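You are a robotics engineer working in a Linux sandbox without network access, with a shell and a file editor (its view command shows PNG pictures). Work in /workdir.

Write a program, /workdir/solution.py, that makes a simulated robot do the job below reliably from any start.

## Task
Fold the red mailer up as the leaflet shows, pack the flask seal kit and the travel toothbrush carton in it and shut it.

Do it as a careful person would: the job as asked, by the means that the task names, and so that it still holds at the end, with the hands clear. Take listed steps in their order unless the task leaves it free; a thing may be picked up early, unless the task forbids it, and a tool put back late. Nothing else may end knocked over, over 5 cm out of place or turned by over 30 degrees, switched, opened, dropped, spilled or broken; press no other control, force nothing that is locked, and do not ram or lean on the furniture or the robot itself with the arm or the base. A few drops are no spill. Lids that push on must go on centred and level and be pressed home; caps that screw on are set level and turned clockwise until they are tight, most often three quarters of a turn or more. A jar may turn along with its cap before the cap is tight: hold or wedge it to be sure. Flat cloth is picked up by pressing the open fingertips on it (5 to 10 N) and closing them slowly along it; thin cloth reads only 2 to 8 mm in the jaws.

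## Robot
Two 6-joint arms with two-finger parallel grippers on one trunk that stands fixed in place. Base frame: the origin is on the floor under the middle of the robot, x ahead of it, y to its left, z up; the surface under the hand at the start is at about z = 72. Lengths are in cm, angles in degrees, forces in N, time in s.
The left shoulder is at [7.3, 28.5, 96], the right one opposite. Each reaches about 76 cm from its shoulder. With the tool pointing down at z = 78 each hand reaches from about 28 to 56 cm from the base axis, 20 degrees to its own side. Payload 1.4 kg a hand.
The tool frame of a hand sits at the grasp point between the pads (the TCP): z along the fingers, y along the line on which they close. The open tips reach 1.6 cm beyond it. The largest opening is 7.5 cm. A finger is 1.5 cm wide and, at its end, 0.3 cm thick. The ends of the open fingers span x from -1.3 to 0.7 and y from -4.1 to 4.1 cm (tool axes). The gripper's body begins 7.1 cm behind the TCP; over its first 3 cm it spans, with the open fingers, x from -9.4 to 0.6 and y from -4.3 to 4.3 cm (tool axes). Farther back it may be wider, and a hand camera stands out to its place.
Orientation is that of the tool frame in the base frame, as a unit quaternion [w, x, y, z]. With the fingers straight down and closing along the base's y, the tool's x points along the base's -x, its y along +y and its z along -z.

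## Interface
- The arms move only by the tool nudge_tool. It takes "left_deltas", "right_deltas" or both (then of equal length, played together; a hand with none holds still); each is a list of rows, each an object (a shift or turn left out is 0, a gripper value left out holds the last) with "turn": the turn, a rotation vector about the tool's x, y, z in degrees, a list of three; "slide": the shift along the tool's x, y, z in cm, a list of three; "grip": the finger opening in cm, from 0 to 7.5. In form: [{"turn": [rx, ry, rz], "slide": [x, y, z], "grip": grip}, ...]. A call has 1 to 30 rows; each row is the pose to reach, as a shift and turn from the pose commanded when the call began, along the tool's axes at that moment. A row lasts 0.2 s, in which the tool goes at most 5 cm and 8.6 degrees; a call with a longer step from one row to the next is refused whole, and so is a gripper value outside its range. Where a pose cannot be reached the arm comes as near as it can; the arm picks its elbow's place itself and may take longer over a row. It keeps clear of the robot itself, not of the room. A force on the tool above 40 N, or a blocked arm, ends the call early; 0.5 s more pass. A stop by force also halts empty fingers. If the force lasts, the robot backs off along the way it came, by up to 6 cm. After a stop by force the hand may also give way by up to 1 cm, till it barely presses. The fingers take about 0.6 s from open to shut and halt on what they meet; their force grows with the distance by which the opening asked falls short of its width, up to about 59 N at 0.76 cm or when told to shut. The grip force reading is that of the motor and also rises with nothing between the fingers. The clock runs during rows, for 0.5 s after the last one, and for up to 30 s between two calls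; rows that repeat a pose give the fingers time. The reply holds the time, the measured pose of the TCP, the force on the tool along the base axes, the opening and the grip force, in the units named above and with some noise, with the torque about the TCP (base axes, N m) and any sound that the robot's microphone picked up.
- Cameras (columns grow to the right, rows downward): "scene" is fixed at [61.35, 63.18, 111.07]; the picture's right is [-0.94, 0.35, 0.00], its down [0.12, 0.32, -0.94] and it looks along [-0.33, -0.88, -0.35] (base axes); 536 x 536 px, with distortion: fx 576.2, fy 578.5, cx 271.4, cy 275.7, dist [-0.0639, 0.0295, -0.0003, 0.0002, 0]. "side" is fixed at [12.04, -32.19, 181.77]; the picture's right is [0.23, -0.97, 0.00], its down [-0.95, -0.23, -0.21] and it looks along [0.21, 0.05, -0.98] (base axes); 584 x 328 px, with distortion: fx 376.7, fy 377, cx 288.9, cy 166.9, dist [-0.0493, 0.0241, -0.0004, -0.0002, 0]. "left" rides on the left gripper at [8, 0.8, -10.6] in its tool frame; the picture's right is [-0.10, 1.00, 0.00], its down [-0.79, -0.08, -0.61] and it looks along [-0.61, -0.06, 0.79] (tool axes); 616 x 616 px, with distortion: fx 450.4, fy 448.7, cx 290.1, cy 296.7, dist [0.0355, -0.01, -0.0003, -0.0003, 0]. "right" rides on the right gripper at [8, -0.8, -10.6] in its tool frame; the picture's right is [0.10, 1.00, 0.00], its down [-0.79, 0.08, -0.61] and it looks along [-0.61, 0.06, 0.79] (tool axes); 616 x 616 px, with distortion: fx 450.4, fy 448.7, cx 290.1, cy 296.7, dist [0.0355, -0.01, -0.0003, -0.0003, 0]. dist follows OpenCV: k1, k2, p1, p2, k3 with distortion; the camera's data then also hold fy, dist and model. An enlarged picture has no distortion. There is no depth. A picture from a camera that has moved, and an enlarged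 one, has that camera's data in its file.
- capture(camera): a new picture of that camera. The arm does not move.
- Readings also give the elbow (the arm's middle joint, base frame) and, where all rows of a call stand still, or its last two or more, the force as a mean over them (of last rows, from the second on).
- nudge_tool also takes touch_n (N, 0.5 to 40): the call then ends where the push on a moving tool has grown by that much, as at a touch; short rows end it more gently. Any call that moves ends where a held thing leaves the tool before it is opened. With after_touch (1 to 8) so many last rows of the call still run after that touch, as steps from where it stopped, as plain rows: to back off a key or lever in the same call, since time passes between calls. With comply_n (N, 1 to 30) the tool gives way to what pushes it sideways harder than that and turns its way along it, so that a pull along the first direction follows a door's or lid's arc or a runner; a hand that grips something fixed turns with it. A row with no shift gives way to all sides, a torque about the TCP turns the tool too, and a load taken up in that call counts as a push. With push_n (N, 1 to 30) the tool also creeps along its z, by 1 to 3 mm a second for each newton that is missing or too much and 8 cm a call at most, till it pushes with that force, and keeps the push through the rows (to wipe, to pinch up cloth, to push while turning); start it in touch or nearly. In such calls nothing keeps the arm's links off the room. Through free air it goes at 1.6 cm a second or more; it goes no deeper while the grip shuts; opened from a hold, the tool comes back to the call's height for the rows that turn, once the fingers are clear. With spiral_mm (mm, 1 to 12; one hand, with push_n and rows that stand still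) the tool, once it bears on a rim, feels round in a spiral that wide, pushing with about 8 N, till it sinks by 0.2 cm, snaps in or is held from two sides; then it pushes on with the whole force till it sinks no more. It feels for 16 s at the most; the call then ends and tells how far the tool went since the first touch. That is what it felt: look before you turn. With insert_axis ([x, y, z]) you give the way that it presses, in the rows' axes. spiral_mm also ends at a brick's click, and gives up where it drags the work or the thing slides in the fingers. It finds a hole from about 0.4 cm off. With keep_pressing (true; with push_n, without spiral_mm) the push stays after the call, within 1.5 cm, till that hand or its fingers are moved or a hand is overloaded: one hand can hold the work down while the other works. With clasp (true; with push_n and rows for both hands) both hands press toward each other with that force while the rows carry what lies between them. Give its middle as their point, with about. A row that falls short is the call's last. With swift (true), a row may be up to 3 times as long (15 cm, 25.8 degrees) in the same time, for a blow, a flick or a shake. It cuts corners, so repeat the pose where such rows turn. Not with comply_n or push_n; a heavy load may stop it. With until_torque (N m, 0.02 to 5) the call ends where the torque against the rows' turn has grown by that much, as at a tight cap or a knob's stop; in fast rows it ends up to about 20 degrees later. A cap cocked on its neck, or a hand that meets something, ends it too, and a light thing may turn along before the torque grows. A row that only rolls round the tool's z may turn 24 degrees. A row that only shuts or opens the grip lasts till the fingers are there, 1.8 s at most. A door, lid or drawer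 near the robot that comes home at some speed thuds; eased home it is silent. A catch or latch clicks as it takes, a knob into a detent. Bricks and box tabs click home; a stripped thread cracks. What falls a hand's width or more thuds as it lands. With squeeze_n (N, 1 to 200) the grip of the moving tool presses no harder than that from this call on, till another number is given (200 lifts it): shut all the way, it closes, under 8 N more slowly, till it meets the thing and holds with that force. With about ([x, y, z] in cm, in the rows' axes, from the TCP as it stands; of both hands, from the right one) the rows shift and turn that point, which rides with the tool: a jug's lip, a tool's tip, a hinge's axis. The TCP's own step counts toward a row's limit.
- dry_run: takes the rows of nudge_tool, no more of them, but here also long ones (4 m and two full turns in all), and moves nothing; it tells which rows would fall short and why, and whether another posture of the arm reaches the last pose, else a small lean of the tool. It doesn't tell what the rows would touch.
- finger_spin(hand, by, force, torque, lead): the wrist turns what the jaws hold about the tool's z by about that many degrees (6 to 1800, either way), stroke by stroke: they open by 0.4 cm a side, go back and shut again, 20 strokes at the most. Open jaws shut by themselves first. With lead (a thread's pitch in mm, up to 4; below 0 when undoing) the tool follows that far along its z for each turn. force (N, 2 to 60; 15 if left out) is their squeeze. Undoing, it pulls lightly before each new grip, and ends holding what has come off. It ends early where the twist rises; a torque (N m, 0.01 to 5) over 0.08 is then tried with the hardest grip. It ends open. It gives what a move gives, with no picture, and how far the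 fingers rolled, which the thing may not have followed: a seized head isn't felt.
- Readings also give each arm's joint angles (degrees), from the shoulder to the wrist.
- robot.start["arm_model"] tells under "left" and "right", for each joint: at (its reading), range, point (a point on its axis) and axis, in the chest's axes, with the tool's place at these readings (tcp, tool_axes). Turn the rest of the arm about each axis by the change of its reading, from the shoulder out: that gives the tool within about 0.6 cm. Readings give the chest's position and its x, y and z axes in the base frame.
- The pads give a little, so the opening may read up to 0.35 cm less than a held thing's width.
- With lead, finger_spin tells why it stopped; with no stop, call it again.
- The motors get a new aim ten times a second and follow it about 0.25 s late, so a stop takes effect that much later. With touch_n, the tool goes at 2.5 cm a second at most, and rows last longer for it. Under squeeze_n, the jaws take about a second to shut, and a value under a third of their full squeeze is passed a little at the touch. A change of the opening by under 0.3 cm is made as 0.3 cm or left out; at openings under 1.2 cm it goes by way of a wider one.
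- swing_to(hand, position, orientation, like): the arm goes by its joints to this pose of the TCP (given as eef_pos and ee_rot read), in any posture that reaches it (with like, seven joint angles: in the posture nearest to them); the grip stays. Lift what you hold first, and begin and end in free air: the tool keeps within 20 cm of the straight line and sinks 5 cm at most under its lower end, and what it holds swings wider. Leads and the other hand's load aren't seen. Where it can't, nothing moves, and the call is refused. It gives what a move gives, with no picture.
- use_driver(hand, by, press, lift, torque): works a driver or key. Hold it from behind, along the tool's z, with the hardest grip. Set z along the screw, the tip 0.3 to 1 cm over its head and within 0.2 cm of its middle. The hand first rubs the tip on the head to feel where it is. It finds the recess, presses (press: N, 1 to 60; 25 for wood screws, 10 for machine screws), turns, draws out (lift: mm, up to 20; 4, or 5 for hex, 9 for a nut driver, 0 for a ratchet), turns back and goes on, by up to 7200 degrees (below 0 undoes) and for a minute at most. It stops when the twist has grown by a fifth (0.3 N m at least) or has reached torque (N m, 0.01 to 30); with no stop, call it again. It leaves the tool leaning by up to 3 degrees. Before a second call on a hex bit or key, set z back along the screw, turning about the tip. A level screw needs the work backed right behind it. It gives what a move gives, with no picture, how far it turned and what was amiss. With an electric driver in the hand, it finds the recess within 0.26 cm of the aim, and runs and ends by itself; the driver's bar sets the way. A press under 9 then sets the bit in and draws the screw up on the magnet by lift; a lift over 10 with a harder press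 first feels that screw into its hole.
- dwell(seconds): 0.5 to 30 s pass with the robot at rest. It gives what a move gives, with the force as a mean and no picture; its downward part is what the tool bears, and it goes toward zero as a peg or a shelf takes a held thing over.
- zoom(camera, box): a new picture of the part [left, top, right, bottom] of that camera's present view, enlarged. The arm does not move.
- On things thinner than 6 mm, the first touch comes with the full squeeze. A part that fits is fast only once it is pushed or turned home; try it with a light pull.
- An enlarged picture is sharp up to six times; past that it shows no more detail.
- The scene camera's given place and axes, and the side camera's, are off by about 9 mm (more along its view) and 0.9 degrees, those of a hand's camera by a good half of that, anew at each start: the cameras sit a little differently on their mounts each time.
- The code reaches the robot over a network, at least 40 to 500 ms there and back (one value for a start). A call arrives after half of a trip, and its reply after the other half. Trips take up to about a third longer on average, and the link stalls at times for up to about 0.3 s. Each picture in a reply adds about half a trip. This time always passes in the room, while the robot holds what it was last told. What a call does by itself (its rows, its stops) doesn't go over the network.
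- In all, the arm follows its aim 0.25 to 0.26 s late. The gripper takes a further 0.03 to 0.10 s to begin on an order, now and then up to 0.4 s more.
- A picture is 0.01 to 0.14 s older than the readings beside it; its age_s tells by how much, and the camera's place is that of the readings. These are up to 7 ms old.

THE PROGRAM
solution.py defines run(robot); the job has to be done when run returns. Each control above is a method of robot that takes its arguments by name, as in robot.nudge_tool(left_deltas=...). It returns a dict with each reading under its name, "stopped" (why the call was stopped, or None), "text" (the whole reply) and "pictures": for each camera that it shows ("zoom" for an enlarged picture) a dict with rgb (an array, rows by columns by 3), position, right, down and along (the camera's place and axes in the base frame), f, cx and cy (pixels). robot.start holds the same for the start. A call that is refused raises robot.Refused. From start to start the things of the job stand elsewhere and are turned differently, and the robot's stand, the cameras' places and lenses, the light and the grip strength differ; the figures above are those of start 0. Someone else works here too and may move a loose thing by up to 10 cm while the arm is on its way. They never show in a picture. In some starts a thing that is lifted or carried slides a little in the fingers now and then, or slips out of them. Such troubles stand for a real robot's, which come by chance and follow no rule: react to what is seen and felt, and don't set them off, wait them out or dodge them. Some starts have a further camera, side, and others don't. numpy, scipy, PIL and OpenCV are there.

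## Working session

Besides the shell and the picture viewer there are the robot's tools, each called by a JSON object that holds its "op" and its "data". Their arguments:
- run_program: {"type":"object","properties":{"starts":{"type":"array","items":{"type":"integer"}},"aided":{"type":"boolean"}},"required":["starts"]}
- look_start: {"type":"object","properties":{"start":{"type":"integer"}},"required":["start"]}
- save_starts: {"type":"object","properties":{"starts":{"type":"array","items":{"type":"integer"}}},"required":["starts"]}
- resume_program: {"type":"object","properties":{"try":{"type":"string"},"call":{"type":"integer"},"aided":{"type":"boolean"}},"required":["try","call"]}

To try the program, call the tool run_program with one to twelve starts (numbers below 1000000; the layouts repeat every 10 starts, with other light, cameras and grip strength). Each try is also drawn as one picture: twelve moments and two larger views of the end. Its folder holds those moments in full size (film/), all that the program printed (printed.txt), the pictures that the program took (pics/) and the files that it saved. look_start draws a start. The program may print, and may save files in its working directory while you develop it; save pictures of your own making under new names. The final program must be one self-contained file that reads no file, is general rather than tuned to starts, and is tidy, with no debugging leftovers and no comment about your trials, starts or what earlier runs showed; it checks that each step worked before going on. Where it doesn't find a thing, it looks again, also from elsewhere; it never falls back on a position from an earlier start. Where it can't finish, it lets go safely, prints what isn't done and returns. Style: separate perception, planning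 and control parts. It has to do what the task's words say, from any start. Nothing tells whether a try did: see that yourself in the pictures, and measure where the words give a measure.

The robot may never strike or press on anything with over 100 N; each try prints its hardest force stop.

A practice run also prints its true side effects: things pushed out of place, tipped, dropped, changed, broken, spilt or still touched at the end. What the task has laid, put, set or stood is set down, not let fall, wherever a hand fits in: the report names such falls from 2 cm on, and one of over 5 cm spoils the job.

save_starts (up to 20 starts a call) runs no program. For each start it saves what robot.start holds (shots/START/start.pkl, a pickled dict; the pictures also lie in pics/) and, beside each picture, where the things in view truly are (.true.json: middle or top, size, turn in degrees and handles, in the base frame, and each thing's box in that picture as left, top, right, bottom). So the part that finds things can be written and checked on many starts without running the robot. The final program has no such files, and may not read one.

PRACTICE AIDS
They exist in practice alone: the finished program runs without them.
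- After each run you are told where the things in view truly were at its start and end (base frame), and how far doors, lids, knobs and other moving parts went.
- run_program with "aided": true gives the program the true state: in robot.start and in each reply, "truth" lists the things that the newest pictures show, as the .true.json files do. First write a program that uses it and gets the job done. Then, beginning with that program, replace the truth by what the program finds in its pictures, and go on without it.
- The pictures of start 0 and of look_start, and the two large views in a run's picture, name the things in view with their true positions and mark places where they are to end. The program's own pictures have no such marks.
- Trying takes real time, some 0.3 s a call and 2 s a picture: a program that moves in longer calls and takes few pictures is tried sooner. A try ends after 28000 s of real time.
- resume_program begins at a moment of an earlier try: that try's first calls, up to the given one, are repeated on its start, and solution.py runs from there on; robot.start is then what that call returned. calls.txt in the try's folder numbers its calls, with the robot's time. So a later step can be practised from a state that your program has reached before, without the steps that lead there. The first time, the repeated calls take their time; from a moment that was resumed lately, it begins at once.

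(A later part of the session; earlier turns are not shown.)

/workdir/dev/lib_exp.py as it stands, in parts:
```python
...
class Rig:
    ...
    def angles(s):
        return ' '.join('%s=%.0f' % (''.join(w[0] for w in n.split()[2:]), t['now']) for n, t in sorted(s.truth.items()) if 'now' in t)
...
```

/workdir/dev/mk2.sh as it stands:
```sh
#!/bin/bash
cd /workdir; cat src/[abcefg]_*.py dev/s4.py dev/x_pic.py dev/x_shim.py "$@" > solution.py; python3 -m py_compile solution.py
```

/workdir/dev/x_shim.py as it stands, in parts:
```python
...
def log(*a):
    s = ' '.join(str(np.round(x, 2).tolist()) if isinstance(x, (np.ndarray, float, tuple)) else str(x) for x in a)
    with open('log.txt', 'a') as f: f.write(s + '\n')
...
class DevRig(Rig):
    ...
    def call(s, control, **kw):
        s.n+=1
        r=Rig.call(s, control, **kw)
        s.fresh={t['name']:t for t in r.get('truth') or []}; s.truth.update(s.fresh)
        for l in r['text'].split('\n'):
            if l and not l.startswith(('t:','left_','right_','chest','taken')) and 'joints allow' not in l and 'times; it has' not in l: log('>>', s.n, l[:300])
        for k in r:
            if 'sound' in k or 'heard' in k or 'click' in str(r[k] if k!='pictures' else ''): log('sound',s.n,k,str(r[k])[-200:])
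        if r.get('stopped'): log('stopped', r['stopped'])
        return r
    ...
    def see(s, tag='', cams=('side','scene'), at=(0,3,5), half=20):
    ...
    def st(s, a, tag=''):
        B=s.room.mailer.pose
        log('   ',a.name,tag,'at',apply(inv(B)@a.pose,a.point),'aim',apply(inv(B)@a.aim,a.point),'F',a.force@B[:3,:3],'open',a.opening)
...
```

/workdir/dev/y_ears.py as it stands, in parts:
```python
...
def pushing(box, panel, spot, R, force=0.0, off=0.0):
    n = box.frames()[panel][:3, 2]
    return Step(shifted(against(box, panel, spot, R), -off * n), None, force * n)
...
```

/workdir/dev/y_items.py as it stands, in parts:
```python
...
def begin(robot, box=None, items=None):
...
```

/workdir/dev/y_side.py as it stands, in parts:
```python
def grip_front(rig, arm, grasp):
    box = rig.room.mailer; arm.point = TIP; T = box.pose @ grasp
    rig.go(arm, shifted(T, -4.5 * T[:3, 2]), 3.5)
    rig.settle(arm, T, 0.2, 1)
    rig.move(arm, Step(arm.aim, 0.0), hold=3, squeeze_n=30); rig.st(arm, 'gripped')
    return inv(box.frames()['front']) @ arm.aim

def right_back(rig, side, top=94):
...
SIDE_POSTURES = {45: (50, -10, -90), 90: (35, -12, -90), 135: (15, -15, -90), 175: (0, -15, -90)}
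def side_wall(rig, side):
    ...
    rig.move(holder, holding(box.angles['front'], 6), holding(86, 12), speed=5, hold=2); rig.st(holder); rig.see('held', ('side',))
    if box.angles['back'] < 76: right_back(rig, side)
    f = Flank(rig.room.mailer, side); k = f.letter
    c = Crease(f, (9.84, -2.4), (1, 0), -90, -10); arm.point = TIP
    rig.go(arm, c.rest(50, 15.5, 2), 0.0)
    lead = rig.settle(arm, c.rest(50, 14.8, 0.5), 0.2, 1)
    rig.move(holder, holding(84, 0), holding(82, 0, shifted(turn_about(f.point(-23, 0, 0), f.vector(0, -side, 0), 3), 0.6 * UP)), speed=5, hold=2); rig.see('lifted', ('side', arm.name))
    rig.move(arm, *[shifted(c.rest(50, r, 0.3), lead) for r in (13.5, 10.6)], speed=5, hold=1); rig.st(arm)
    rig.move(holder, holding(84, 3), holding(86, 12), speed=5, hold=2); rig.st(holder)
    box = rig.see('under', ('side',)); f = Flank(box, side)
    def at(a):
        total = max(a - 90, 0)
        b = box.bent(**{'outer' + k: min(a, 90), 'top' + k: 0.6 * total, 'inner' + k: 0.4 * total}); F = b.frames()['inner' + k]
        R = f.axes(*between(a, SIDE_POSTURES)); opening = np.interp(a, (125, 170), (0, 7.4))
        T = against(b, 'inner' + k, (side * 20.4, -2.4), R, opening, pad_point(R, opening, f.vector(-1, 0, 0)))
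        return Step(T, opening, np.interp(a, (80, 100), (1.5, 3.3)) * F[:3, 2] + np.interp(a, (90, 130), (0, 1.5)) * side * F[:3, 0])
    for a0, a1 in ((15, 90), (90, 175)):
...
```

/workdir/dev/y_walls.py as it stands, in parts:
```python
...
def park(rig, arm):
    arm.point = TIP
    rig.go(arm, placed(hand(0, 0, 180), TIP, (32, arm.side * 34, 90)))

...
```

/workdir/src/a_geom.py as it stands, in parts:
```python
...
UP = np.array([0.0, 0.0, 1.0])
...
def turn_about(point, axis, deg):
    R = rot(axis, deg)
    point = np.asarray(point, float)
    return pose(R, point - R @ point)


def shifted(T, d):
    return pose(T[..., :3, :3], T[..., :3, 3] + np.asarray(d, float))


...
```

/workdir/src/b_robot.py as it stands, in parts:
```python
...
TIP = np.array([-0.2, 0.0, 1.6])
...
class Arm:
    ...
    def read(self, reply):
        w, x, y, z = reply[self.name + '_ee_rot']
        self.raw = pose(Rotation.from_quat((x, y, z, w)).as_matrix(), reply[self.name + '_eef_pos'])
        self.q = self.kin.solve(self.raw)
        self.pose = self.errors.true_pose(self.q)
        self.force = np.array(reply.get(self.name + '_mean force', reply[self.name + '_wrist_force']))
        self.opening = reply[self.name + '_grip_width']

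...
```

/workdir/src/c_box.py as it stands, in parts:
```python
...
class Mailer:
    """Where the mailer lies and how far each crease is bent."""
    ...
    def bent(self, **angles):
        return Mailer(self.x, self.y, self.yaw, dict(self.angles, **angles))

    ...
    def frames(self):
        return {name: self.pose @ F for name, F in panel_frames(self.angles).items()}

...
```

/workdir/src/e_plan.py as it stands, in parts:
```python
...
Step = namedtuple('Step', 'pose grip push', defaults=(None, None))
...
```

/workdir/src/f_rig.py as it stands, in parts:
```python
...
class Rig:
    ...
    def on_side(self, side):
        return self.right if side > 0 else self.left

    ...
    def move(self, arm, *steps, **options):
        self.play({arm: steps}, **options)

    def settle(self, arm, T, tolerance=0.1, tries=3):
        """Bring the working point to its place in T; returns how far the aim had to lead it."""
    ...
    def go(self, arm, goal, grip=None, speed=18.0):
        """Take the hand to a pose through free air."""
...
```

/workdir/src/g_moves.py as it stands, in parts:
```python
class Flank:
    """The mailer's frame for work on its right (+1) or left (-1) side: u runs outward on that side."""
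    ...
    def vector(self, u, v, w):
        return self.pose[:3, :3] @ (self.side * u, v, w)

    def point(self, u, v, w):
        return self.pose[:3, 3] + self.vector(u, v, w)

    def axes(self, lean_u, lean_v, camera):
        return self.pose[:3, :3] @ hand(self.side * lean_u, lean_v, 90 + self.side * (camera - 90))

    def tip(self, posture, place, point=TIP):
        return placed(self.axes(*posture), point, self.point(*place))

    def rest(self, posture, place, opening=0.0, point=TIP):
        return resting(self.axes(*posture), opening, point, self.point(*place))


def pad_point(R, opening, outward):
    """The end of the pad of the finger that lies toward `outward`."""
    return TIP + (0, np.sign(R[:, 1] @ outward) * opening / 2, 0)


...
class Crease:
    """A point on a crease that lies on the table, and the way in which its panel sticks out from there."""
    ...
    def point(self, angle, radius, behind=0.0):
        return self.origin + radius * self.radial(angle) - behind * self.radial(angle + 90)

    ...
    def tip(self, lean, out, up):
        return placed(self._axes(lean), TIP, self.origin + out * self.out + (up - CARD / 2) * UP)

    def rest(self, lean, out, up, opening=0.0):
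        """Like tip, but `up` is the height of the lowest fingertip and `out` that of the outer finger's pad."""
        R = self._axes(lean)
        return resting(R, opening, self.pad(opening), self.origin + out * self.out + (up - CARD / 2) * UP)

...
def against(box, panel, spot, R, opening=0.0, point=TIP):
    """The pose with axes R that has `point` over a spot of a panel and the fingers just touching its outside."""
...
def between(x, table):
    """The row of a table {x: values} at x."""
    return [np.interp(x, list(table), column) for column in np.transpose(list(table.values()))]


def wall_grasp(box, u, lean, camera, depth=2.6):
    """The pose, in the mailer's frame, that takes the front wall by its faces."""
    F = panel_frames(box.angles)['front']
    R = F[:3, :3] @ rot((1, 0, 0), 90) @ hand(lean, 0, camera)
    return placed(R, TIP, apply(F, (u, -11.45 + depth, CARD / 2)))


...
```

View /tmp/a.png

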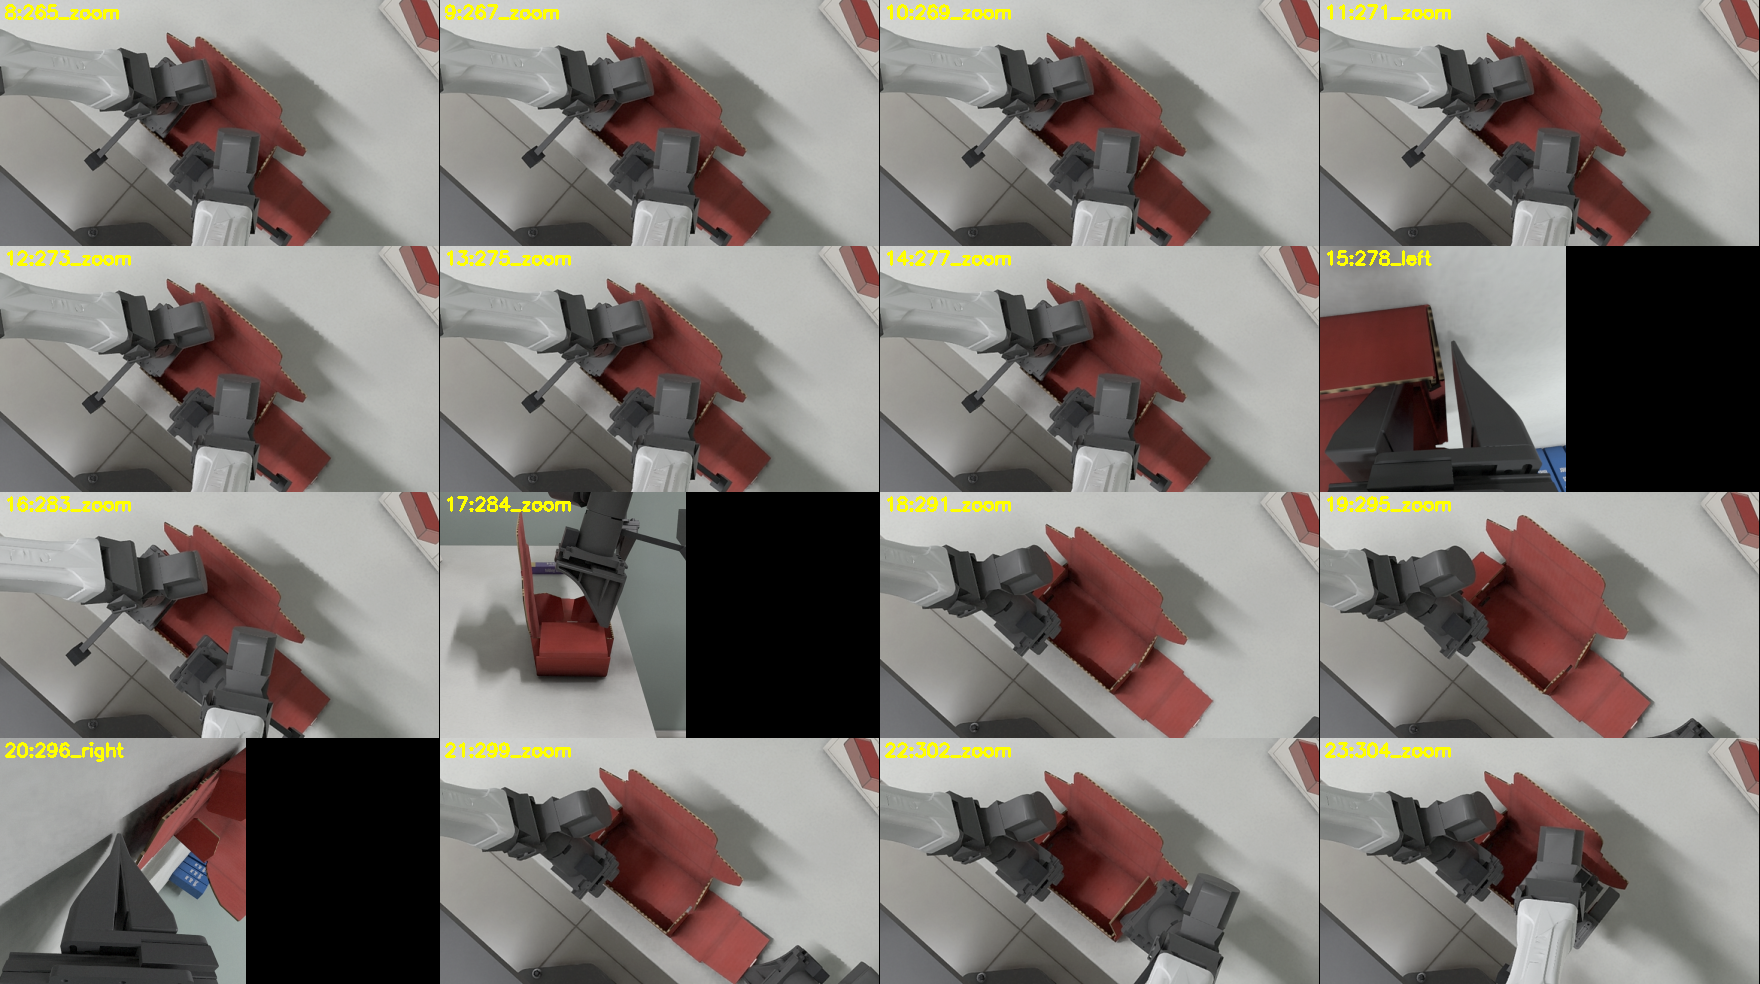

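```bash
cd /workdir; cat > dev/e18.py <<'EOF'

def side_wall(rig, side):
    arm, holder = rig.on_side(side), rig.on_side(-side); park(rig, arm)
    box = rig.room.mailer
    held = grip_front(rig, holder, wall_grasp(box, -4.6 * side, -35 * side, 90 + 90 * side))
    def holding(wall, force, move=np.eye(4)): return Step(move @ box.bent(front=wall).frames()['front'] @ held, None, -force * UP)
    rig.move(holder, holding(box.angles['front'], 6), holding(86, 12), speed=5, hold=2); rig.st(holder); rig.see('held', ('side',))
    if box.angles['back'] < 76: right_back(rig, side)
    f = Flank(rig.room.mailer, side); k = f.letter
    c = Crease(f, (9.84, -2.4), (1, 0), -90, -10); arm.point = TIP
    rig.go(arm, c.rest(50, 15.5, 2), 0.0)
    lead = rig.settle(arm, c.rest(50, 14.8, 0.5), 0.2, 1)
    rig.move(holder, holding(84, 0), holding(82, 0, shifted(turn_about(f.point(-23, 0, 0), f.vector(0, -side, 0), 3), 0.6 * UP)), speed=5, hold=2)
    rig.move(arm, *[shifted(c.rest(50, r, 0.3), lead) for r in (13.5, 10.6)], speed=5, hold=1); rig.st(arm)
    rig.move(holder, holding(84, 3), holding(88, 12), speed=5, hold=2); rig.st(holder)
    box = rig.see('under', ('side',)); f = Flank(box, side)
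    def at(a):
        total = max(a - 90, 0)
        b = box.bent(**{'outer' + k: min(a, 90), 'top' + k: 0.6 * total, 'inner' + k: 0.4 * total}); F = b.frames()['inner' + k]
        R = f.axes(*between(a, SIDE_POSTURES)); opening = np.interp(a, (125, 170), (0, 7.4))
        T = against(b, 'inner' + k, (side * 20.4, -2.4), R, opening, pad_point(R, opening, f.vector(-1, 0, 0)))
        return Step(T, opening, np.interp(a, (80, 100), (1.5, 3.3)) * F[:3, 2] + np.interp(a, (90, 130), (0, 1.5)) * side * F[:3, 0])
    for a0, a1 in ((15, 90), (90, 175)):
        rig.move(arm, *map(at, np.linspace(a0, a1, 9)), speed=6, hold=2); rig.st(arm); rig.see('a%d' % a1, ('side',))
    def over(w, opening, lean=0, F=3, u=9.65): return Step(f.tip((lean, -15, -90), (u, -2.4, w)), opening, -F * UP)
    rig.move(arm, over(5, 7.4), over(3.5, 6.0, 0), over(2.4, 3.6, 0), speed=5, hold=3); rig.st(arm); rig.see('3', ('side',))
    # holder lets go of the front wall and pushes the back wall up
    rig.move(holder, Step(holder.aim, None, (0, 0, 0)), hold=1); rig.move(holder, Step(holder.aim, 3.0), hold=2, squeeze_n=200)
    rig.move(holder, shifted(holder.aim, -5 * holder.aim[:3, 2])); box = rig.see('front free', ('side',))
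    g = Flank(box, -side); holder.point = TIP
    def wing(a, force=0.0, off=0.0): return pushing(box.bent(back=a), 'wing' + g.letter, (-side * 11.5, 16.8), g.axes(60, -15, -160), force, off)
    T = wing(80, 0, 1.2).pose
    rig.go(holder, shifted(T, g.vector(4, 0, 1)), 0.0)
    rig.move(holder, T, *[wing(a, 1) for a in np.linspace(80, 90, 3)], speed=7, hold=2); rig.st(holder); rig.see('pushed', ('side',))
    def shut(n, w=2.4):
        try: rig.move(arm, over(w, 0, 0, 1, 9.55), hold=8, squeeze_n=n)
        except Trouble as e: log('tr', e)
        rig.st(arm); rig.see('sq%d' % n, ('side',))
    shut(6)
    for w, F in ((2.0, 5), (1.4, 12), (0.9, 16)):
        rig.move(arm, over(w, None, 0, F, 9.55), speed=3, hold=2); rig.st(arm); rig.see('down', ('side',))
    rig.move(arm, over(1.2, None, 0, 0, 9.55), hold=1); rig.see('eased', ('side',))
    shut(25, 1.2)
    rig.move(arm, Step(arm.aim, 1.5), hold=4, squeeze_n=200); rig.st(arm); rig.see('1.5', ('side',))
    rig.move(arm, Step(arm.aim, 3.0), hold=3, squeeze_n=200); rig.st(arm); rig.see('open', ('side', arm.name))
    rig.move(arm, shifted(arm.aim, -7 * arm.aim[:3, 2])); rig.see('side done')

def run(robot):
    rig = begin(robot, Mailer(41, -0.1, -90, dict(front=66, back=64, back_earR=82, back_earL=81, front_earR=88, front_earL=93)), dict(kit=(56.2, 40.2, -168), carton=(42, -41.6, 180)))
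    try:
        side_wall(rig, -1)
    except Trouble as e:
        log('TROUBLE', e); rig.see('end')
EOF
dev/mk2.sh dev/y_items.py dev/y_drag.py dev/y_walls.py dev/y_ears.py dev/y_side.py dev/e18.py && python3 dev/mock2.py 4 100000 | grep '!!\|TROU\|ok\|mock'
```

```text
ok 55 calls 89 s robot 1 s cpu
```

{"op": "resume_program", "data": {"try": "043_start4", "call": 196, "aided": true}}

```text
start 4: the program ran to its end; ended at 491 s after 55 calls; force stops 0; side effects: none; picture: runs/051_start4/film.png
truly, at the start (base frame, cm): red mailer middle [45.6, 6.1, 72.1], turned -102.0 degrees; flask seal kit middle [56.2, 40.2, 72.9], turned -168.0 degrees; red mailer inside top [46.0, 6.0, 72.3], turned -102.0 degrees; travel toothbrush carton middle [52.6, -21.5, 72.9], turned -156.0 degrees; red mailer right inner wall middle [41.3, -13.3, 72.1], turned to -0.0 degrees (shut 90.0, open 0.0); red mailer right wall top middle [42.0, -10.0, 72.1], turned to -0.0 degrees (shut 90.0, open 0.0); red mailer left inner wall middle [49.9, 25.5, 72.1], turned to -0.0 degrees (shut 90.0, open 0.0)
truly, at the end (base frame, cm): red mailer middle [40.0, -0.6, 72.1], turned -94.0 degrees; flask seal kit middle [56.2, 40.2, 72.9], turned -168.0 degrees; red mailer inside top [40.4, -0.6, 72.3], turned -94.0 degrees; travel toothbrush carton middle [42.0, -41.6, 72.9], turned -180.0 degrees; red mailer right lid wing middle [45.0, -11.9, 83.4], turned to 1.5 degrees (shut 90.0, open 0.0); red mailer left wall top middle [40.7, 8.9, 78.6], turned to 73.2 degrees (shut 90.0, open 0.0); red mailer left front ear middle [37.4, 9.2, 75.5], turned to 89.4 degrees (shut 90.0, open 0.0); red mailer left inner wall middle [40.7, 8.6, 75.6], turned to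 105.9 degrees (shut 90.0, open 0.0); red mailer left outer wall middle [40.7, 9.3, 75.3], turned to 89.7 degrees (shut 90.0, open 0.0); red mailer left back ear middle [43.8, 8.7, 75.3], turned to 89.5 degrees (shut 90.0, open 0.0); red mailer right back ear middle [42.4, -10.6, 75.3], turned to 81.8 degrees (shut 90.0, open 0.0); red mailer front wall middle [34.4, -0.2, 75.2], turned to 81.6 degrees (shut 90.0, open 0.0); red mailer left lid wing middle [46.6, 10.0, 83.4], turned to 1.3 degrees (shut 90.0, open 0.0); red mailer lid middle [45.9, -1.0, 83.4], turned to 0.0 degrees (shut 90.0, open 0.0); red mailer tuck flap middle [46.4, -1.0, 91.2], turned to 0.1 degrees (shut 90.0, open 0.0); red mailer right front ear middle [36.0, -9.9, 75.5], turned to 88.3 degrees (shut 90.0, open 0.0)
truly, parts that move: red mailer right inner wall turns from 90 (shut) to 0 (open) degrees: -0 at the start, -0 to -0 on the way, -0 at the end; red mailer right wall top turns from 90 (shut) to 0 (open) degrees: -0 at the start, -0 to -0 on the way, 0 at the end; red mailer left inner wall turns from 90 (shut) to 0 (open) degrees: -0 at the start, -0 to 110.6 on the way, 105.9 at the end; red mailer right front ear turns from 90 (shut) to 0 (open) degrees: 88.4 at the start, 88.3 to 88.4 on the way, 88.3 at the end; red mailer left front ear turns from 90 (shut) to 0 (open) degrees: 92.6 at the start, 89.1 to 92.6 on the way, 89.4 at the end; red mailer left wall top turns from 90 (shut) to 0 (open) degrees: -0 at the start, -0 to 80.7 on the way, 73.2 at the end; red mailer left outer wall turns from 90 (shut) to 0 (open) degrees: 0 at the start, 0 to 90.4 on the way, 89.7 at the end; red mailer front wall turns from 90 (shut) to 0 (open) degrees: 66.4 at the start, 65.9 to 88.7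 on the way, 81.6 at the end
```

```bash
cd /workdir; dev/lg | cut -c1-200 | tail -n +8
```

```text
#12 pushed box 41.2 -0.1 -90 back=93 beL=81 beR=82 front=86 feL=93 feR=88 lid=1 wingL=4
#14 righted box 41.2 -0.1 -90 back=86 beL=81 beR=82 front=85 feL=93 feR=88 lid=1 wingL=1
    left  at [-21.11, -1.86, 0.31] aim [-20.55, -2.27, 0.5] F [-3.3, 1.4, -1.6] open 0.0
    right  at [5.49, -5.99, 3.54] aim [4.6, -5.48, 3.83] F [4.2, -2.88, 15.32] open 0.26
#21 under box 40.8 -1.2 -91 back=83 beR=82 front=89 feL=93 feR=88 innerL=2 lid=1 outerL=5 topL=3
    left  at [-9.63, -2.43, 10.97] aim [-10.2, -2.4, 10.69] F [-1.39, 0.7, -2.04] open 0.0
#23 a90 box 40.9 -1.2 -91 back=81 beL=89 beR=82 front=89 feL=93 feR=88 innerL=6 outerL=87 topL=8 wingL=1
    left  at [-8.19, -2.36, 7.39] aim [-9.46, -2.5, 7.43] F [-2.38, -3.05, 1.41] open 7.41
#25 a175 box 40.9 -1.2 -91 back=81 beL=89 beR=82 front=89 feL=93 feR=88 innerL=13 outerL=88 topL=74 wingL=1
    left  at [-9.16, -2.5, 1.95] aim [-9.65, -2.5, 2.4] F [0.61, 0.1, 2.4] open 3.63
#27 3 box 40.9 -1.2 -91 back=81 beL=89 beR=82 front=89 feL=91 feR=88 innerL=78 outerL=89 topL=81 wingL=1
#31 front free box 40.9 -0.4 -91 back=81 beL=89 beR=82 front=83 feL=90 feR=88 innerL=73 outerL=88 topL=79 wingL=1
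    right  at [11.35, 6.61, 11.58] aim [11.5, 6.85, 11.81] F [1.55, 3.81, -2.37] open 0.0
   tilt 1 [40.5, -0.4, 72.3]
#35 pushed box 40.5 -0.4 -93 back=86 beL=89 beR=82 front=82 feL=89 innerL=72 outerL=88 topL=80 wingL=1 wingR=3
    left  at [-8.79, -2.84, 1.88] aim [-8.68, -2.39, 2.4] F [-0.25, -0.17, -0.92] open 1.99
   tilt 1 [40.1, -0.6, 72.2]
#37 sq6 box 40.1 -0.6 -94 back=87 beL=89 beR=82 front=82 feL=90 innerL=89 outerL=89 topL=79 wingL=1 wingR=3
    left  at [-9.35, -2.88, 1.0] aim [-8.86, -2.16, 2.0] F [-0.59, -0.49, 2.12] open 0.91
#39 down box 40.2 -0.7 -92 back=87 beL=90 beR=82 front=82 feL=90 innerL=111 outerL=90 topL=70 wingL=1 wingR=7
    left  at [-9.5, -2.75, 0.9] aim [-9.03, -1.95, 1.4] F [-2.24, -2.74, 11.89] open 0.92
#41 down box 40.2 -0.7 -92 back=87 beL=90 beR=82 front=82 feL=90 innerL=107 outerL=90 topL=74 wingL=1 wingR=7
    left  at [-9.63, -2.76, 0.43] aim [-9.03, -1.95, 0.9] F [-1.58, -1.02, 17.07] open 0.94
#43 down box 40.2 -0.7 -92 back=87 beL=90 beR=82 front=82 feL=90 innerL=106 outerL=90 topL=74 wingL=1 wingR=7
#45 eased box 40.2 -0.6 -92 back=87 beL=90 beR=82 front=82 feL=90 innerL=106 outerL=90 topL=74 wingL=1 wingR=7
    left  at [-9.47, -2.72, 0.74] aim [-8.93, -1.95, 1.2] F [0.27, 1.13, -0.5] open 0.88
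   tilt 1 [40.2, -0.6, 72.3]
#47 sq25 box 40.2 -0.6 -92 back=87 beL=90 beR=82 front=82 feL=90 innerL=106 outerL=90 topL=74 wingL=1 wingR=7
    left  at [-9.41, -2.54, 0.81] aim [-8.93, -1.95, 1.2] F [-0.53, -0.78, -0.52] open 1.5
#49 1.5 box 40.0 -0.6 -94 back=86 beL=90 beR=82 front=82 feL=89 innerL=106 outerL=90 topL=73 wingL=1 wingR=2
    left  at [-9.26, -2.56, 0.84] aim [-8.87, -2.06, 1.2] F [1.02, 1.52, -1.57] open 2.99
#52 open box 40.0 -0.6 -94 back=86 beL=90 beR=82 front=82 feL=89 innerL=106 outerL=90 topL=73 wingL=1 wingR=2
#55 side done box 40.0 -0.6 -94 beL=90 beR=82 front=82 feL=89 feR=88 innerL=106 outerL=90 topL=73 wingL=1 wingR=2
```

```bash
cd /workdir; tail -5 runs/051_start4/calls.txt | cut -c1-150; cat > dev/e19.py <<'EOF'

def run(robot):
    rig = begin(robot, Mailer(40, -0.6, -94, dict(front=82, back=86, back_earR=82, back_earL=90, front_earR=88, front_earL=89, outerL=90, topL=73, innerL=106)), dict(kit=(56.2, 40.2, -168), carton=(42, -41.6, 180)))
    try:
        L, R = rig.left, rig.right
        f = Flank(rig.room.mailer, 1)
        rig.move(R, shifted(R.aim, f.vector(2, 2, 0)), shifted(R.aim, f.vector(6, 2, 1))); rig.see('free', ('side',))
        park(rig, R)
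        f = Flank(rig.room.mailer, -1)
        rig.go(L, f.tip((0, -15, -90), (9.4, -0.5, 9.5)), 0.0)
        T = f.tip((0, -15, -90), (9.4, -0.5, 6.75))
        lead = rig.settle(L, shifted(T, 0.8 * UP), 0.1, 2)
        for F in (3, 8, 14, 20, 27, 33):
            rig.move(L, Step(shifted(T, lead), None, -F * UP), hold=2); rig.st(L); rig.see('F%d' % F, ('side',))
        rig.move(L, Step(T, None, (0, 0, 0)), shifted(T, 4 * UP)); rig.see('off', ('side', 'left'))
    except Trouble as e:
        log('TROUBLE', e); rig.see('end')
EOF
dev/mk2.sh dev/y_items.py dev/y_drag.py dev/y_walls.py dev/y_ears.py dev/y_side.py dev/e19.py
```

```text
247 489.7 s zoom
248 489.7 s capture
249 491.0 s nudge_tool
250 491.1 s zoom
251 491.1 s zoom
```

{"op": "resume_program", "data": {"try": "051_start4", "call": 249, "aided": true}}

```text
start 4: the program ran to its end; ended at 515 s after 23 calls; force stops 0; side effects: none; picture: runs/052_start4/film.png
truly, at the start (base frame, cm): red mailer middle [45.6, 6.1, 72.1], turned -102.0 degrees; flask seal kit middle [56.2, 40.2, 72.9], turned -168.0 degrees; red mailer inside top [46.0, 6.0, 72.3], turned -102.0 degrees; travel toothbrush carton middle [52.6, -21.5, 72.9], turned -156.0 degrees; red mailer right inner wall middle [41.3, -13.3, 72.1], turned to -0.0 degrees (shut 90.0, open 0.0); red mailer right wall top middle [42.0, -10.0, 72.1], turned to -0.0 degrees (shut 90.0, open 0.0); red mailer left inner wall middle [49.9, 25.5, 72.1], turned to -0.0 degrees (shut 90.0, open 0.0)
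truly, at the end (base frame, cm): red mailer middle [40.3, -0.4, 72.1], turned -96.0 degrees; flask seal kit middle [56.2, 40.2, 72.9], turned -168.0 degrees; red mailer inside top [40.7, -0.5, 72.3], turned -96.0 degrees; travel toothbrush carton middle [42.0, -41.6, 72.9], turned -180.0 degrees; red mailer left wall top middle [41.3, 9.1, 78.4], turned to 94.1 degrees (shut 90.0, open 0.0); red mailer left lid wing middle [47.0, 10.0, 83.4], turned to 1.3 degrees (shut 90.0, open 0.0); red mailer left inner wall middle [41.2, 8.7, 75.3], turned to 85.2 degrees (shut 90.0, open 0.0); red mailer left outer wall middle [41.3, 9.4, 75.3], turned to 89.6 degrees (shut 90.0, open 0.0); red mailer left front ear middle [38.3, 9.3, 75.2], turned to 89.4 degrees (shut 90.0, open 0.0); red mailer left back ear middle [44.2, 8.7, 75.2], turned to 89.4 degrees (shut 90.0, open 0.0); red mailer lid middle [46.0, -1.0, 83.4], turned to -1.5 degrees (shut 90.0, open 0.0); red mailer front wall middle [35.1, 0.1, 75.3], turned to 88.3 degrees (shut 90.0, open 0.0); red mailer tuck flap middle [46.5, -1.0, 91.2], turned to 0.1 degrees (shut 90.0, open 0.0); red mailer back wall middle [45.6, -0.9, 75.3], turned to 87.9 degrees (shut 90.0, open 0.0); red mailer right front ear middle [36.4, -9.6, 75.2], turned to 88.3 degrees (shut 90.0, open 0.0); red mailer right lid wing middle [44.8, -11.9, 83.4], turned to 1.5 degrees (shut 90.0, open 0.0)
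truly, parts that move: red mailer right inner wall turns from 90 (shut) to 0 (open) degrees: -0 at the start, -0 to -0 on the way, -0 at the end; red mailer right wall top turns from 90 (shut) to 0 (open) degrees: -0 at the start, -0 to -0 on the way, 0 at the end; red mailer left inner wall turns from 90 (shut) to 0 (open) degrees: -0 at the start, -0 to 110.6 on the way, 85.2 at the end; red mailer right front ear turns from 90 (shut) to 0 (open) degrees: 88.4 at the start, 88.3 to 88.4 on the way, 88.3 at the end; red mailer left front ear turns from 90 (shut) to 0 (open) degrees: 92.6 at the start, 89.1 to 92.6 on the way, 89.4 at the end; red mailer left wall top turns from 90 (shut) to 0 (open) degrees: -0 at the start, -0 to 94.1 on the way, 94.1 at the end; red mailer left outer wall turns from 90 (shut) to 0 (open) degrees: 0 at the start, 0 to 90.4 on the way, 89.6 at the end; red mailer front wall turns from 90 (shut) to 0 (open) degrees: 66.4 at the start, 65.9 to 88.7 on the way, 88.3 at the end
```

```bash
cd /workdir; dev/lg | cut -c1-200
```

```text
   item kit [56.2, 40.2, 72.9] -168.0 0 [7.5, 5.2, 1.8]
   item carton [42.0, -41.6, 72.9] -180.0 0 [12.5, 3.2, 1.8]
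#2 free box 40.0 -0.6 -94 back=86 beL=90 beR=82 front=82 feL=89 innerL=106 outerL=90 topL=73 wingL=1 wingR=2
    left  at [-9.49, -0.56, 6.94] aim [-9.38, -0.4, 6.83] F [-0.03, -0.8, 5.72] open 0.0
#10 F3 box 40.3 -0.4 -96 back=86 beL=89 beR=82 front=82 feL=90 feR=88 innerL=103 outerL=90 topL=76 wingL=1
    left  at [-9.28, -1.18, 6.86] aim [-9.13, -1.01, 6.83] F [0.96, -0.08, 9.92] open 0.0
#12 F8 box 40.3 -0.4 -96 back=86 beL=89 beR=82 front=82 feL=90 feR=88 innerL=99 outerL=90 topL=80 wingL=1
>> 13 heard: click
sound 13 text 9, -30.7, 122.2]
left joints allow a turn about the tool's z of: [150.0, -90.0]
chest position: [-0.02, -0.01, 96.0]
chest axes: [[1.0, 0.0, 0.0002], [0.0, 1.0, 0.0], [-0.0002, 0.0, 1.0]]
heard: click
sound 13 heard click
    left  at [-9.3, -1.23, 6.81] aim [-9.13, -1.01, 6.83] F [0.5, -0.47, 15.74] open 0.0
#14 F14 box 40.3 -0.4 -96 back=87 beL=89 beR=82 front=82 feL=90 feR=88 innerL=96 outerL=90 topL=83 wingL=1
    left  at [-9.29, -1.27, 6.75] aim [-9.13, -1.01, 6.83] F [0.59, 0.5, 21.12] open 0.0
#16 F20 box 40.3 -0.4 -96 back=87 beL=89 beR=82 front=83 feL=89 feR=88 innerL=91 lid=-1 outerL=90 topL=88 wingL=1
    left  at [-9.45, -1.63, 6.36] aim [-9.13, -1.01, 6.83] F [-0.13, -0.79, 27.03] open 0.0
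#18 F27 box 40.3 -0.4 -96 back=87 beL=89 beR=82 front=84 feL=90 feR=88 innerL=89 lid=-2 outerL=90 topL=91 wingL=1
    left  at [-9.54, -1.7, 6.15] aim [-9.13, -1.01, 6.83] F [1.29, 0.92, 32.25] open 0.0
#20 F33 box 40.3 -0.4 -96 back=87 beL=90 beR=82 front=84 feL=90 feR=88 innerL=87 lid=-2 outerL=90 topL=92 wingL=1
#23 off box 40.3 -0.4 -96 back=88 beL=89 front=88 feL=89 feR=88 innerL=85 lid=-2 outerL=90 topL=94 wingL=1 wingR=2
```

```bash
cd /workdir; python3 - <<'EOF'
s=open('dev/y_side.py').read()
i=s.index("    rig.move(arm, over(5, 7.4)")
s=s[:i]+'''    rig.move(arm, over(5, 7.4), over(3.8, 6.0), over(3.0, 3.0), speed=5, hold=2); rig.st(arm); rig.see('3', ('side',))
    rig.move(arm, over(3.0, 0, 0, 1, 9.5), hold=6, squeeze_n=12); rig.st(arm); rig.see('sq', ('side',))
    for w, F in ((2.6, 8), (1.9, 12), (1.2, 12)):
        rig.move(arm, over(w, None, 0, F, 9.5), speed=3, hold=2, squeeze_n=6); rig.st(arm); rig.see('down', ('side',))
    rig.move(arm, over(1.2, 3.0, 0, 10, 9.5), over(1.5, 3.0, 0, 0, 9.5), hold=3, squeeze_n=200); rig.st(arm); rig.see('open', ('side',))
    T = f.tip((0, -15, -90), (9.4, -1.5, 6.7))
    rig.move(arm, over(8.5, None, 0, 0, 9.5), Step(shifted(T, 1.5 * UP), 0), hold=3)
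    lead = rig.settle(arm, shifted(T, 0.7 * UP), 0.1, 2)
    for F in (10, 18):
        rig.move(arm, Step(shifted(T, lead), None, -F * UP), hold=2); rig.st(arm); rig.see('F%d' % F, ('side',))
    rig.move(arm, Step(T, None, (0, 0, 0)), shifted(T, 4 * UP))
    rig.move(holder, Step(holder.aim, None, (0, 0, 0)), hold=1); rig.move(holder, Step(holder.aim, 3.0), hold=2, squeeze_n=200)
    rig.move(holder, shifted(holder.aim, -5 * holder.aim[:3, 2])); rig.see('side done')
'''
s=s.replace("holding(84, 3), holding(86, 12)","holding(84, 3), holding(87, 12)")
open('dev/y_side.py','w').write(s)
s=open('dev/x_shim.py').read()
s=s.replace("""        for k in r:
            if 'sound' in k or 'heard' in k or 'click' in str(r[k] if k!='pictures' else ''): log('sound',s.n,k,str(r[k])[-200:])
""","")
open('dev/x_shim.py','w').write(s)
EOF
dev/mk2.sh dev/y_items.py dev/y_drag.py dev/y_walls.py dev/y_ears.py dev/y_side.py dev/e16.py && python3 dev/mock2.py 4 100000 | grep '!!\|TROU\|ok\|mock'
```

```text
ok 103 calls 155 s robot 1 s cpu
```

{"op": "resume_program", "data": {"try": "043_start4", "call": 196, "aided": true}}

```text
start 4: the program ran to its end; ended at 461 s after 35 calls; force stops 0; side effects: spares mailer is still touched; spares mailer front is still touched; spares mailer left side is still touched; spares mailer left inner is still touched; picture: runs/053_start4/film.png
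truly, at the start (base frame, cm): red mailer middle [45.6, 6.1, 72.1], turned -102.0 degrees; flask seal kit middle [56.2, 40.2, 72.9], turned -168.0 degrees; red mailer inside top [46.0, 6.0, 72.3], turned -102.0 degrees; travel toothbrush carton middle [52.6, -21.5, 72.9], turned -156.0 degrees; red mailer right inner wall middle [41.3, -13.3, 72.1], turned to -0.0 degrees (shut 90.0, open 0.0); red mailer right wall top middle [42.0, -10.0, 72.1], turned to -0.0 degrees (shut 90.0, open 0.0); red mailer left inner wall middle [49.9, 25.5, 72.1], turned to -0.0 degrees (shut 90.0, open 0.0)
truly, at the end (base frame, cm): red mailer middle [41.1, -0.9, 72.2], turned -91.0 degrees; flask seal kit middle [56.2, 40.2, 72.9], turned -168.0 degrees; red mailer inside top [41.5, -0.9, 72.3], turned -91.0 degrees; travel toothbrush carton middle [42.0, -41.6, 72.9], turned -180.0 degrees; red mailer left front ear middle [38.2, 8.6, 75.3], turned to 89.5 degrees (shut 90.0, open 0.0); red mailer left outer wall middle [41.3, 8.9, 75.3], turned to 90.0 degrees (shut 90.0, open 0.0); red mailer left inner wall middle [41.3, 8.3, 75.6], turned to 110.6 degrees (shut 90.0, open 0.0); red mailer right front ear middle [37.9, -10.4, 75.3], turned to 88.3 degrees (shut 90.0, open 0.0); red mailer left wall top middle [41.3, 8.6, 78.6], turned to 69.4 degrees (shut 90.0, open 0.0); red mailer front wall middle [35.8, -0.8, 75.3], turned to 87.0 degrees (shut 90.0, open 0.0); red mailer left back ear middle [44.6, 8.5, 75.5], turned to 89.5 degrees (shut 90.0, open 0.0); red mailer right back ear middle [44.3, -10.8, 75.5], turned to 81.9 degrees (shut 90.0, open 0.0); red mailer right outer wall middle [40.9, -13.9, 72.2], turned to 0.6 degrees (shut 90.0, open 0.0); red mailer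 back wall middle [46.7, -1.0, 75.3], turned to 81.7 degrees (shut 90.0, open 0.0); red mailer right wall top middle [40.8, -17.4, 72.2], turned to 0.0 degrees (shut 90.0, open 0.0); red mailer left lid wing middle [48.0, 10.0, 83.3], turned to 1.3 degrees (shut 90.0, open 0.0)
truly, parts that move: red mailer right inner wall turns from 90 (shut) to 0 (open) degrees: -0 at the start, -0 to -0 on the way, -0 at the end; red mailer right wall top turns from 90 (shut) to 0 (open) degrees: -0 at the start, -0 to -0 on the way, 0 at the end; red mailer left inner wall turns from 90 (shut) to 0 (open) degrees: -0 at the start, -0 to 110.7 on the way, 110.6 at the end; red mailer right front ear turns from 90 (shut) to 0 (open) degrees: 88.4 at the start, 88.3 to 88.4 on the way, 88.3 at the end; red mailer left front ear turns from 90 (shut) to 0 (open) degrees: 92.6 at the start, 89.5 to 92.6 on the way, 89.5 at the end; red mailer left wall top turns from 90 (shut) to 0 (open) degrees: -0 at the start, -0 to 77.9 on the way, 69.4 at the end; red mailer left outer wall turns from 90 (shut) to 0 (open) degrees: 0 at the start, 0 to 90 on the way, 90 at the end; red mailer front wall turns from 90 (shut) to 0 (open) degrees: 66.4 at the start, 66 to 87 on the way, 87 at the end
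```

```bash
cd /workdir; dev/lg | cut -c1-170 | tail -n +12 | sed 's/be[LR]=[0-9]* //g; s/fe[LR]=[0-9]* //g'
```

```text
    left  at [-21.2, -1.69, 0.35] aim [-20.64, -2.1, 0.56] F [-3.1, 1.3, -1.4] open 0.0
    right  at [5.19, -5.51, 3.48] aim [4.4, -5.14, 3.82] F [2.29, -3.76, 13.86] open 0.26
#22 under box 41.0 -0.9 -91 back=83 front=87 innerL=3 outerL=6 topL=3
    left  at [-9.61, -2.42, 11.16] aim [-10.2, -2.4, 10.69] F [-1.56, -1.56, -0.99] open 0.0
#24 a90 box 41.1 -1.0 -91 back=81 front=87 innerL=6 outerL=87 topL=7 wingL=1
    left  at [-8.14, -2.31, 7.42] aim [-9.56, -2.5, 7.43] F [-1.94, -2.88, 1.53] open 7.41
#26 a175 box 41.1 -1.0 -91 back=81 front=87 innerL=13 outerL=90 topL=71 wingL=1
    left  at [-9.03, -2.44, 2.77] aim [-9.75, -2.5, 3.0] F [1.54, 0.2, 3.11] open 3.04
#28 3 box 41.1 -1.0 -91 back=82 front=87 innerL=79 outerL=89 topL=78 wingL=1
    left  at [-9.26, -2.44, 2.8] aim [-9.6, -2.5, 3.0] F [-1.67, -2.58, 0.66] open 1.59
#30 sq box 41.1 -1.0 -91 back=82 front=87 innerL=94 outerL=90 topL=76 wingL=1
    left  at [-9.3, -2.54, 2.76] aim [-9.6, -2.5, 2.6] F [-1.04, -1.7, 10.85] open 1.55
#32 down box 41.1 -1.0 -91 back=82 front=87 innerL=95 outerL=90 topL=75 wingL=1
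>> 33 stopped in row 4 (left hand): the held thing left the tool; the commanded pose is now the measured one
stopped stopped in row 4 (left hand): the held thing left the tool; the commanded pose is now the measured one
TROUBLE the move ended early: stopped in row 4 (left hand): the held thing left the tool; the commanded pose is now the measured one
#35 end box 41.1 -0.9 -91 back=82 front=87 innerL=111 outerL=90 topL=69 wingL=1
```

```bash
cd /workdir; python3 - <<'EOF'
s=open('dev/y_side.py').read()
s=s.replace("over(3.8, 6.0), over(3.0, 3.0), speed=5, hold=2)","over(3.5, 6.0), over(2.0, 3.4), speed=5, hold=2)")
s=s.replace("over(3.0, 0, 0, 1, 9.5), hold=6, squeeze_n=12)","over(2.0, 0, 0, 0, 9.5), hold=10, squeeze_n=14)")
s=s.replace("((2.6, 8), (1.9, 12), (1.2, 12))","((1.7, 8), (1.3, 12), (0.9, 14))")
s=s.replace("over(1.2, 3.0, 0, 10, 9.5), over(1.5, 3.0, 0, 0, 9.5)","over(1.5, 3.0, 0, 0, 9.5)")
open('dev/y_side.py','w').write(s)
EOF
dev/mk2.sh dev/y_items.py dev/y_drag.py dev/y_walls.py dev/y_ears.py dev/y_side.py dev/e16.py && python3 dev/mock2.py 4 100000 | grep '!!\|TROU\|ok\|mock'
```

```text
ok 103 calls 158 s robot 1 s cpu
```

{"op": "resume_program", "data": {"try": "043_start4", "call": 196, "aided": true}}

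```text
start 4: the program ran to its end; ended at 542 s after 95 calls; force stops 0; side effects: none; picture: runs/054_start4/film.png
truly, at the start (base frame, cm): red mailer middle [45.6, 6.1, 72.1], turned -102.0 degrees; flask seal kit middle [56.2, 40.2, 72.9], turned -168.0 degrees; red mailer inside top [46.0, 6.0, 72.3], turned -102.0 degrees; travel toothbrush carton middle [52.6, -21.5, 72.9], turned -156.0 degrees; red mailer right inner wall middle [41.3, -13.3, 72.1], turned to -0.0 degrees (shut 90.0, open 0.0); red mailer right wall top middle [42.0, -10.0, 72.1], turned to -0.0 degrees (shut 90.0, open 0.0); red mailer left inner wall middle [49.9, 25.5, 72.1], turned to -0.0 degrees (shut 90.0, open 0.0)
truly, at the end (base frame, cm): red mailer middle [41.4, 0.1, 72.1], turned -89.0 degrees; flask seal kit middle [56.2, 40.2, 72.9], turned -168.0 degrees; red mailer inside top [41.8, 0.1, 72.3], turned -89.0 degrees; travel toothbrush carton middle [42.0, -41.6, 72.9], turned -180.0 degrees; red mailer right inner wall middle [41.5, -10.9, 79.0], turned to 66.0 degrees (shut 90.0, open 0.0); red mailer left front ear middle [37.9, 9.6, 75.5], turned to 89.4 degrees (shut 90.0, open 0.0); red mailer left inner wall middle [41.2, 11.6, 78.8], turned to 63.5 degrees (shut 90.0, open 0.0); red mailer right front ear middle [38.1, -9.4, 75.5], turned to 88.8 degrees (shut 90.0, open 0.0); red mailer right wall top middle [41.5, -13.7, 77.4], turned to 37.6 degrees (shut 90.0, open 0.0); red mailer left wall top middle [41.2, 14.3, 77.1], turned to 43.2 degrees (shut 90.0, open 0.0); red mailer left outer wall middle [41.2, 12.1, 74.4], turned to 46.5 degrees (shut 90.0, open 0.0); red mailer right lid wing middle [48.4, -10.8, 83.3], turned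 to 0.0 degrees (shut 90.0, open 0.0); red mailer front wall middle [35.8, 0.1, 75.2], turned to 81.7 degrees (shut 90.0, open 0.0); red mailer right outer wall middle [41.5, -11.7, 74.6], turned to 51.0 degrees (shut 90.0, open 0.0); red mailer right back ear middle [44.9, -9.6, 75.5], turned to 82.0 degrees (shut 90.0, open 0.0); red mailer left back ear middle [44.7, 10.0, 75.5], turned to 80.6 degrees (shut 90.0, open 0.0)
truly, parts that move: red mailer right inner wall turns from 90 (shut) to 0 (open) degrees: -0 at the start, -0 to 113 on the way, 66 at the end; red mailer right wall top turns from 90 (shut) to 0 (open) degrees: -0 at the start, -0 to 67.3 on the way, 37.6 at the end; red mailer left inner wall turns from 90 (shut) to 0 (open) degrees: -0 at the start, -0 to 110.5 on the way, 63.5 at the end; red mailer right front ear turns from 90 (shut) to 0 (open) degrees: 88.4 at the start, 88.3 to 89.8 on the way, 88.8 at the end; red mailer left front ear turns from 90 (shut) to 0 (open) degrees: 92.6 at the start, 89.4 to 92.6 on the way, 89.4 at the end; red mailer left wall top turns from 90 (shut) to 0 (open) degrees: -0 at the start, -0 to 80.6 on the way, 43.2 at the end; red mailer left outer wall turns from 90 (shut) to 0 (open) degrees: 0 at the start, 0 to 90 on the way, 46.5 at the end; red mailer front wall turns from 90 (shut) to 0 (open) degrees: 66.4 at the start, 65.9 to 88 on the way, 81.7 at the end
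```

```bash
cd /workdir; dev/lg | cut -c1-170 | tail -n +18 | sed 's/be[LR]=[0-9]* //g; s/fe[LR]=[0-9]* //g'
```

```text
#27 a175 box 40.8 -1.0 -91 back=81 front=88 innerL=13 outerL=87 topL=74 wingL=1
    left  at [-9.09, -2.32, 1.66] aim [-9.65, -2.4, 2.0] F [0.19, -0.35, 3.27] open 3.43
#29 3 box 40.8 -1.0 -91 back=81 front=88 innerL=80 outerL=89 topL=81 wingL=1
    left  at [-9.51, -2.32, 1.74] aim [-9.5, -2.4, 2.0] F [-0.58, -0.97, 0.38] open 0.88
#31 sq box 40.8 -1.0 -91 back=81 front=88 innerL=110 outerL=90 topL=70 wingL=1
    left  at [-9.54, -2.39, 1.73] aim [-9.5, -2.4, 1.7] F [-0.44, -0.17, 10.19] open 0.88
#33 down box 40.8 -1.0 -91 back=81 front=88 innerL=110 outerL=90 topL=70 wingL=1
    left  at [-9.6, -2.42, 1.72] aim [-9.5, -2.4, 1.3] F [0.18, 0.56, 17.88] open 0.88
#35 down box 40.8 -1.0 -91 back=81 front=88 innerL=110 outerL=90 topL=70 wingL=1
    left  at [-9.64, -2.43, 1.71] aim [-9.5, -2.4, 0.9] F [-2.11, -3.53, 19.47] open 0.88
#37 down box 40.8 -1.0 -91 back=81 front=88 innerL=110 outerL=90 topL=70 wingL=1
    left  at [-9.31, -2.37, 1.46] aim [-9.5, -2.4, 1.5] F [0.71, 0.82, -2.11] open 2.98
#39 open box 40.8 -1.0 -91 back=81 front=88 innerL=99 outerL=89 topL=67 wingL=1
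    left  at [-9.56, -1.63, 6.95] aim [-9.46, -1.4, 6.62] F [-0.75, -2.1, 13.61] open 0.0
#44 F10 box 40.8 -1.0 -91 back=81 front=88 innerL=70 outerL=49 topL=47 wingL=1
    left  at [-9.49, -1.67, 6.9] aim [-9.46, -1.4, 6.62] F [0.54, -0.35, 21.2] open 0.0
#46 F18 box 40.8 -1.0 -91 back=82 front=88 innerL=74 outerL=51 topL=44 wingL=1
#52 side done box 41.0 -0.4 -90 front=82 innerL=64 lid=1 outerL=51 topL=43 wingL=1
    left gripped at [-4.41, -5.42, 3.88] aim [-4.6, -5.68, 3.79] F [-0.38, 0.17, 0.77] open 0.27
    left  at [-4.76, -5.08, 3.81] aim [-4.6, -5.41, 3.82] F [-0.59, -3.24, 13.16] open 0.27
#58 held box 41.4 -0.4 -90 back=81 front=84 innerL=64 lid=1 outerL=46 topL=43 wingL=1
   tilt 7 [40.7, -0.1, 73.1]
#64 lifted box 40.7 -0.1 -90 back=81 front=75 innerL=64 outerL=46 topL=43 wingL=1
    right  at [21.5, -1.07, 0.5] aim [20.85, -1.51, 0.65] F [2.5, 1.4, -1.3] open 0.0
    left  at [-5.51, -5.44, 3.84] aim [-4.3, -5.04, 3.82] F [-4.76, -5.44, 19.56] open 0.27
#67 under box 40.7 1.0 -89 back=81 front=88 innerL=64 innerR=2 outerL=46 outerR=4 topL=43 topR=3 wingL=1
    right  at [9.75, -2.56, 11.04] aim [10.2, -2.4, 10.69] F [1.23, -0.84, -1.2] open 0.0
#69 a90 box 40.8 1.0 -89 front=88 innerL=64 innerR=6 outerL=46 outerR=87 topL=43 topR=7
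    right  at [8.02, -2.4, 7.46] aim [9.46, -2.5, 7.43] F [1.01, -1.35, 1.87] open 7.41
#71 a175 box 40.8 1.0 -89 front=88 innerL=64 innerR=17 outerL=46 outerR=90 topL=43 topR=66
    right  at [9.15, -2.92, 1.63] aim [9.65, -2.5, 2.0] F [-1.07, 0.13, 2.19] open 3.43
#73 3 box 40.8 1.0 -89 back=81 front=88 innerL=64 innerR=94 outerL=46 outerR=90 topL=43 topR=66
    right  at [9.64, -2.73, 1.8] aim [9.5, -2.5, 2.0] F [-0.58, 0.57, 0.02] open 0.9
#75 sq box 40.8 0.9 -89 back=81 front=88 innerL=64 innerR=113 outerL=46 outerR=90 topL=43 topR=67
    right  at [9.49, -2.88, 1.58] aim [9.4, -2.5, 1.7] F [0.69, -0.17, 10.3] open 0.91
#77 down box 40.8 0.9 -89 back=81 front=88 innerL=64 innerR=113 outerL=46 outerR=90 topL=43 topR=67
    right  at [9.53, -3.01, 0.82] aim [9.4, -2.5, 1.3] F [0.05, 0.27, 9.45] open 0.94
#79 down box 40.8 0.9 -89 back=81 front=88 innerL=64 innerR=113 outerL=46 outerR=90 topL=43 topR=67
    right  at [9.57, -3.07, 0.34] aim [9.4, -2.5, 0.9] F [0.37, 0.27, 12.95] open 0.92
#81 down box 40.8 0.9 -89 back=81 front=88 innerL=64 innerR=113 outerL=46 outerR=90 topL=43 topR=67
    right  at [9.15, -2.52, 1.53] aim [9.4, -2.5, 1.5] F [-1.2, 0.84, -2.63] open 3.03
#83 open box 40.8 0.9 -89 back=81 front=88 innerL=64 innerR=106 outerL=46 outerR=89 topL=43 topR=59
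    right  at [9.31, -1.75, 6.87] aim [9.3, -1.6, 6.7] F [0.9, -1.73, 12.3] open 0.0
#87 F10 box 40.8 0.9 -89 front=88 innerL=64 innerR=76 outerL=46 outerR=51 topL=43 topR=42
    right  at [9.08, -1.83, 6.69] aim [9.3, -1.6, 6.7] F [-0.44, 0.08, 19.23] open 0.0
#89 F18 box 40.8 0.9 -89 front=88 innerL=64 innerR=78 outerL=46 outerR=53 topL=43 topR=40
#95 side done box 41.4 0.1 -89 front=82 innerL=64 innerR=66 outerL=46 outerR=51 topL=43 topR=38
```

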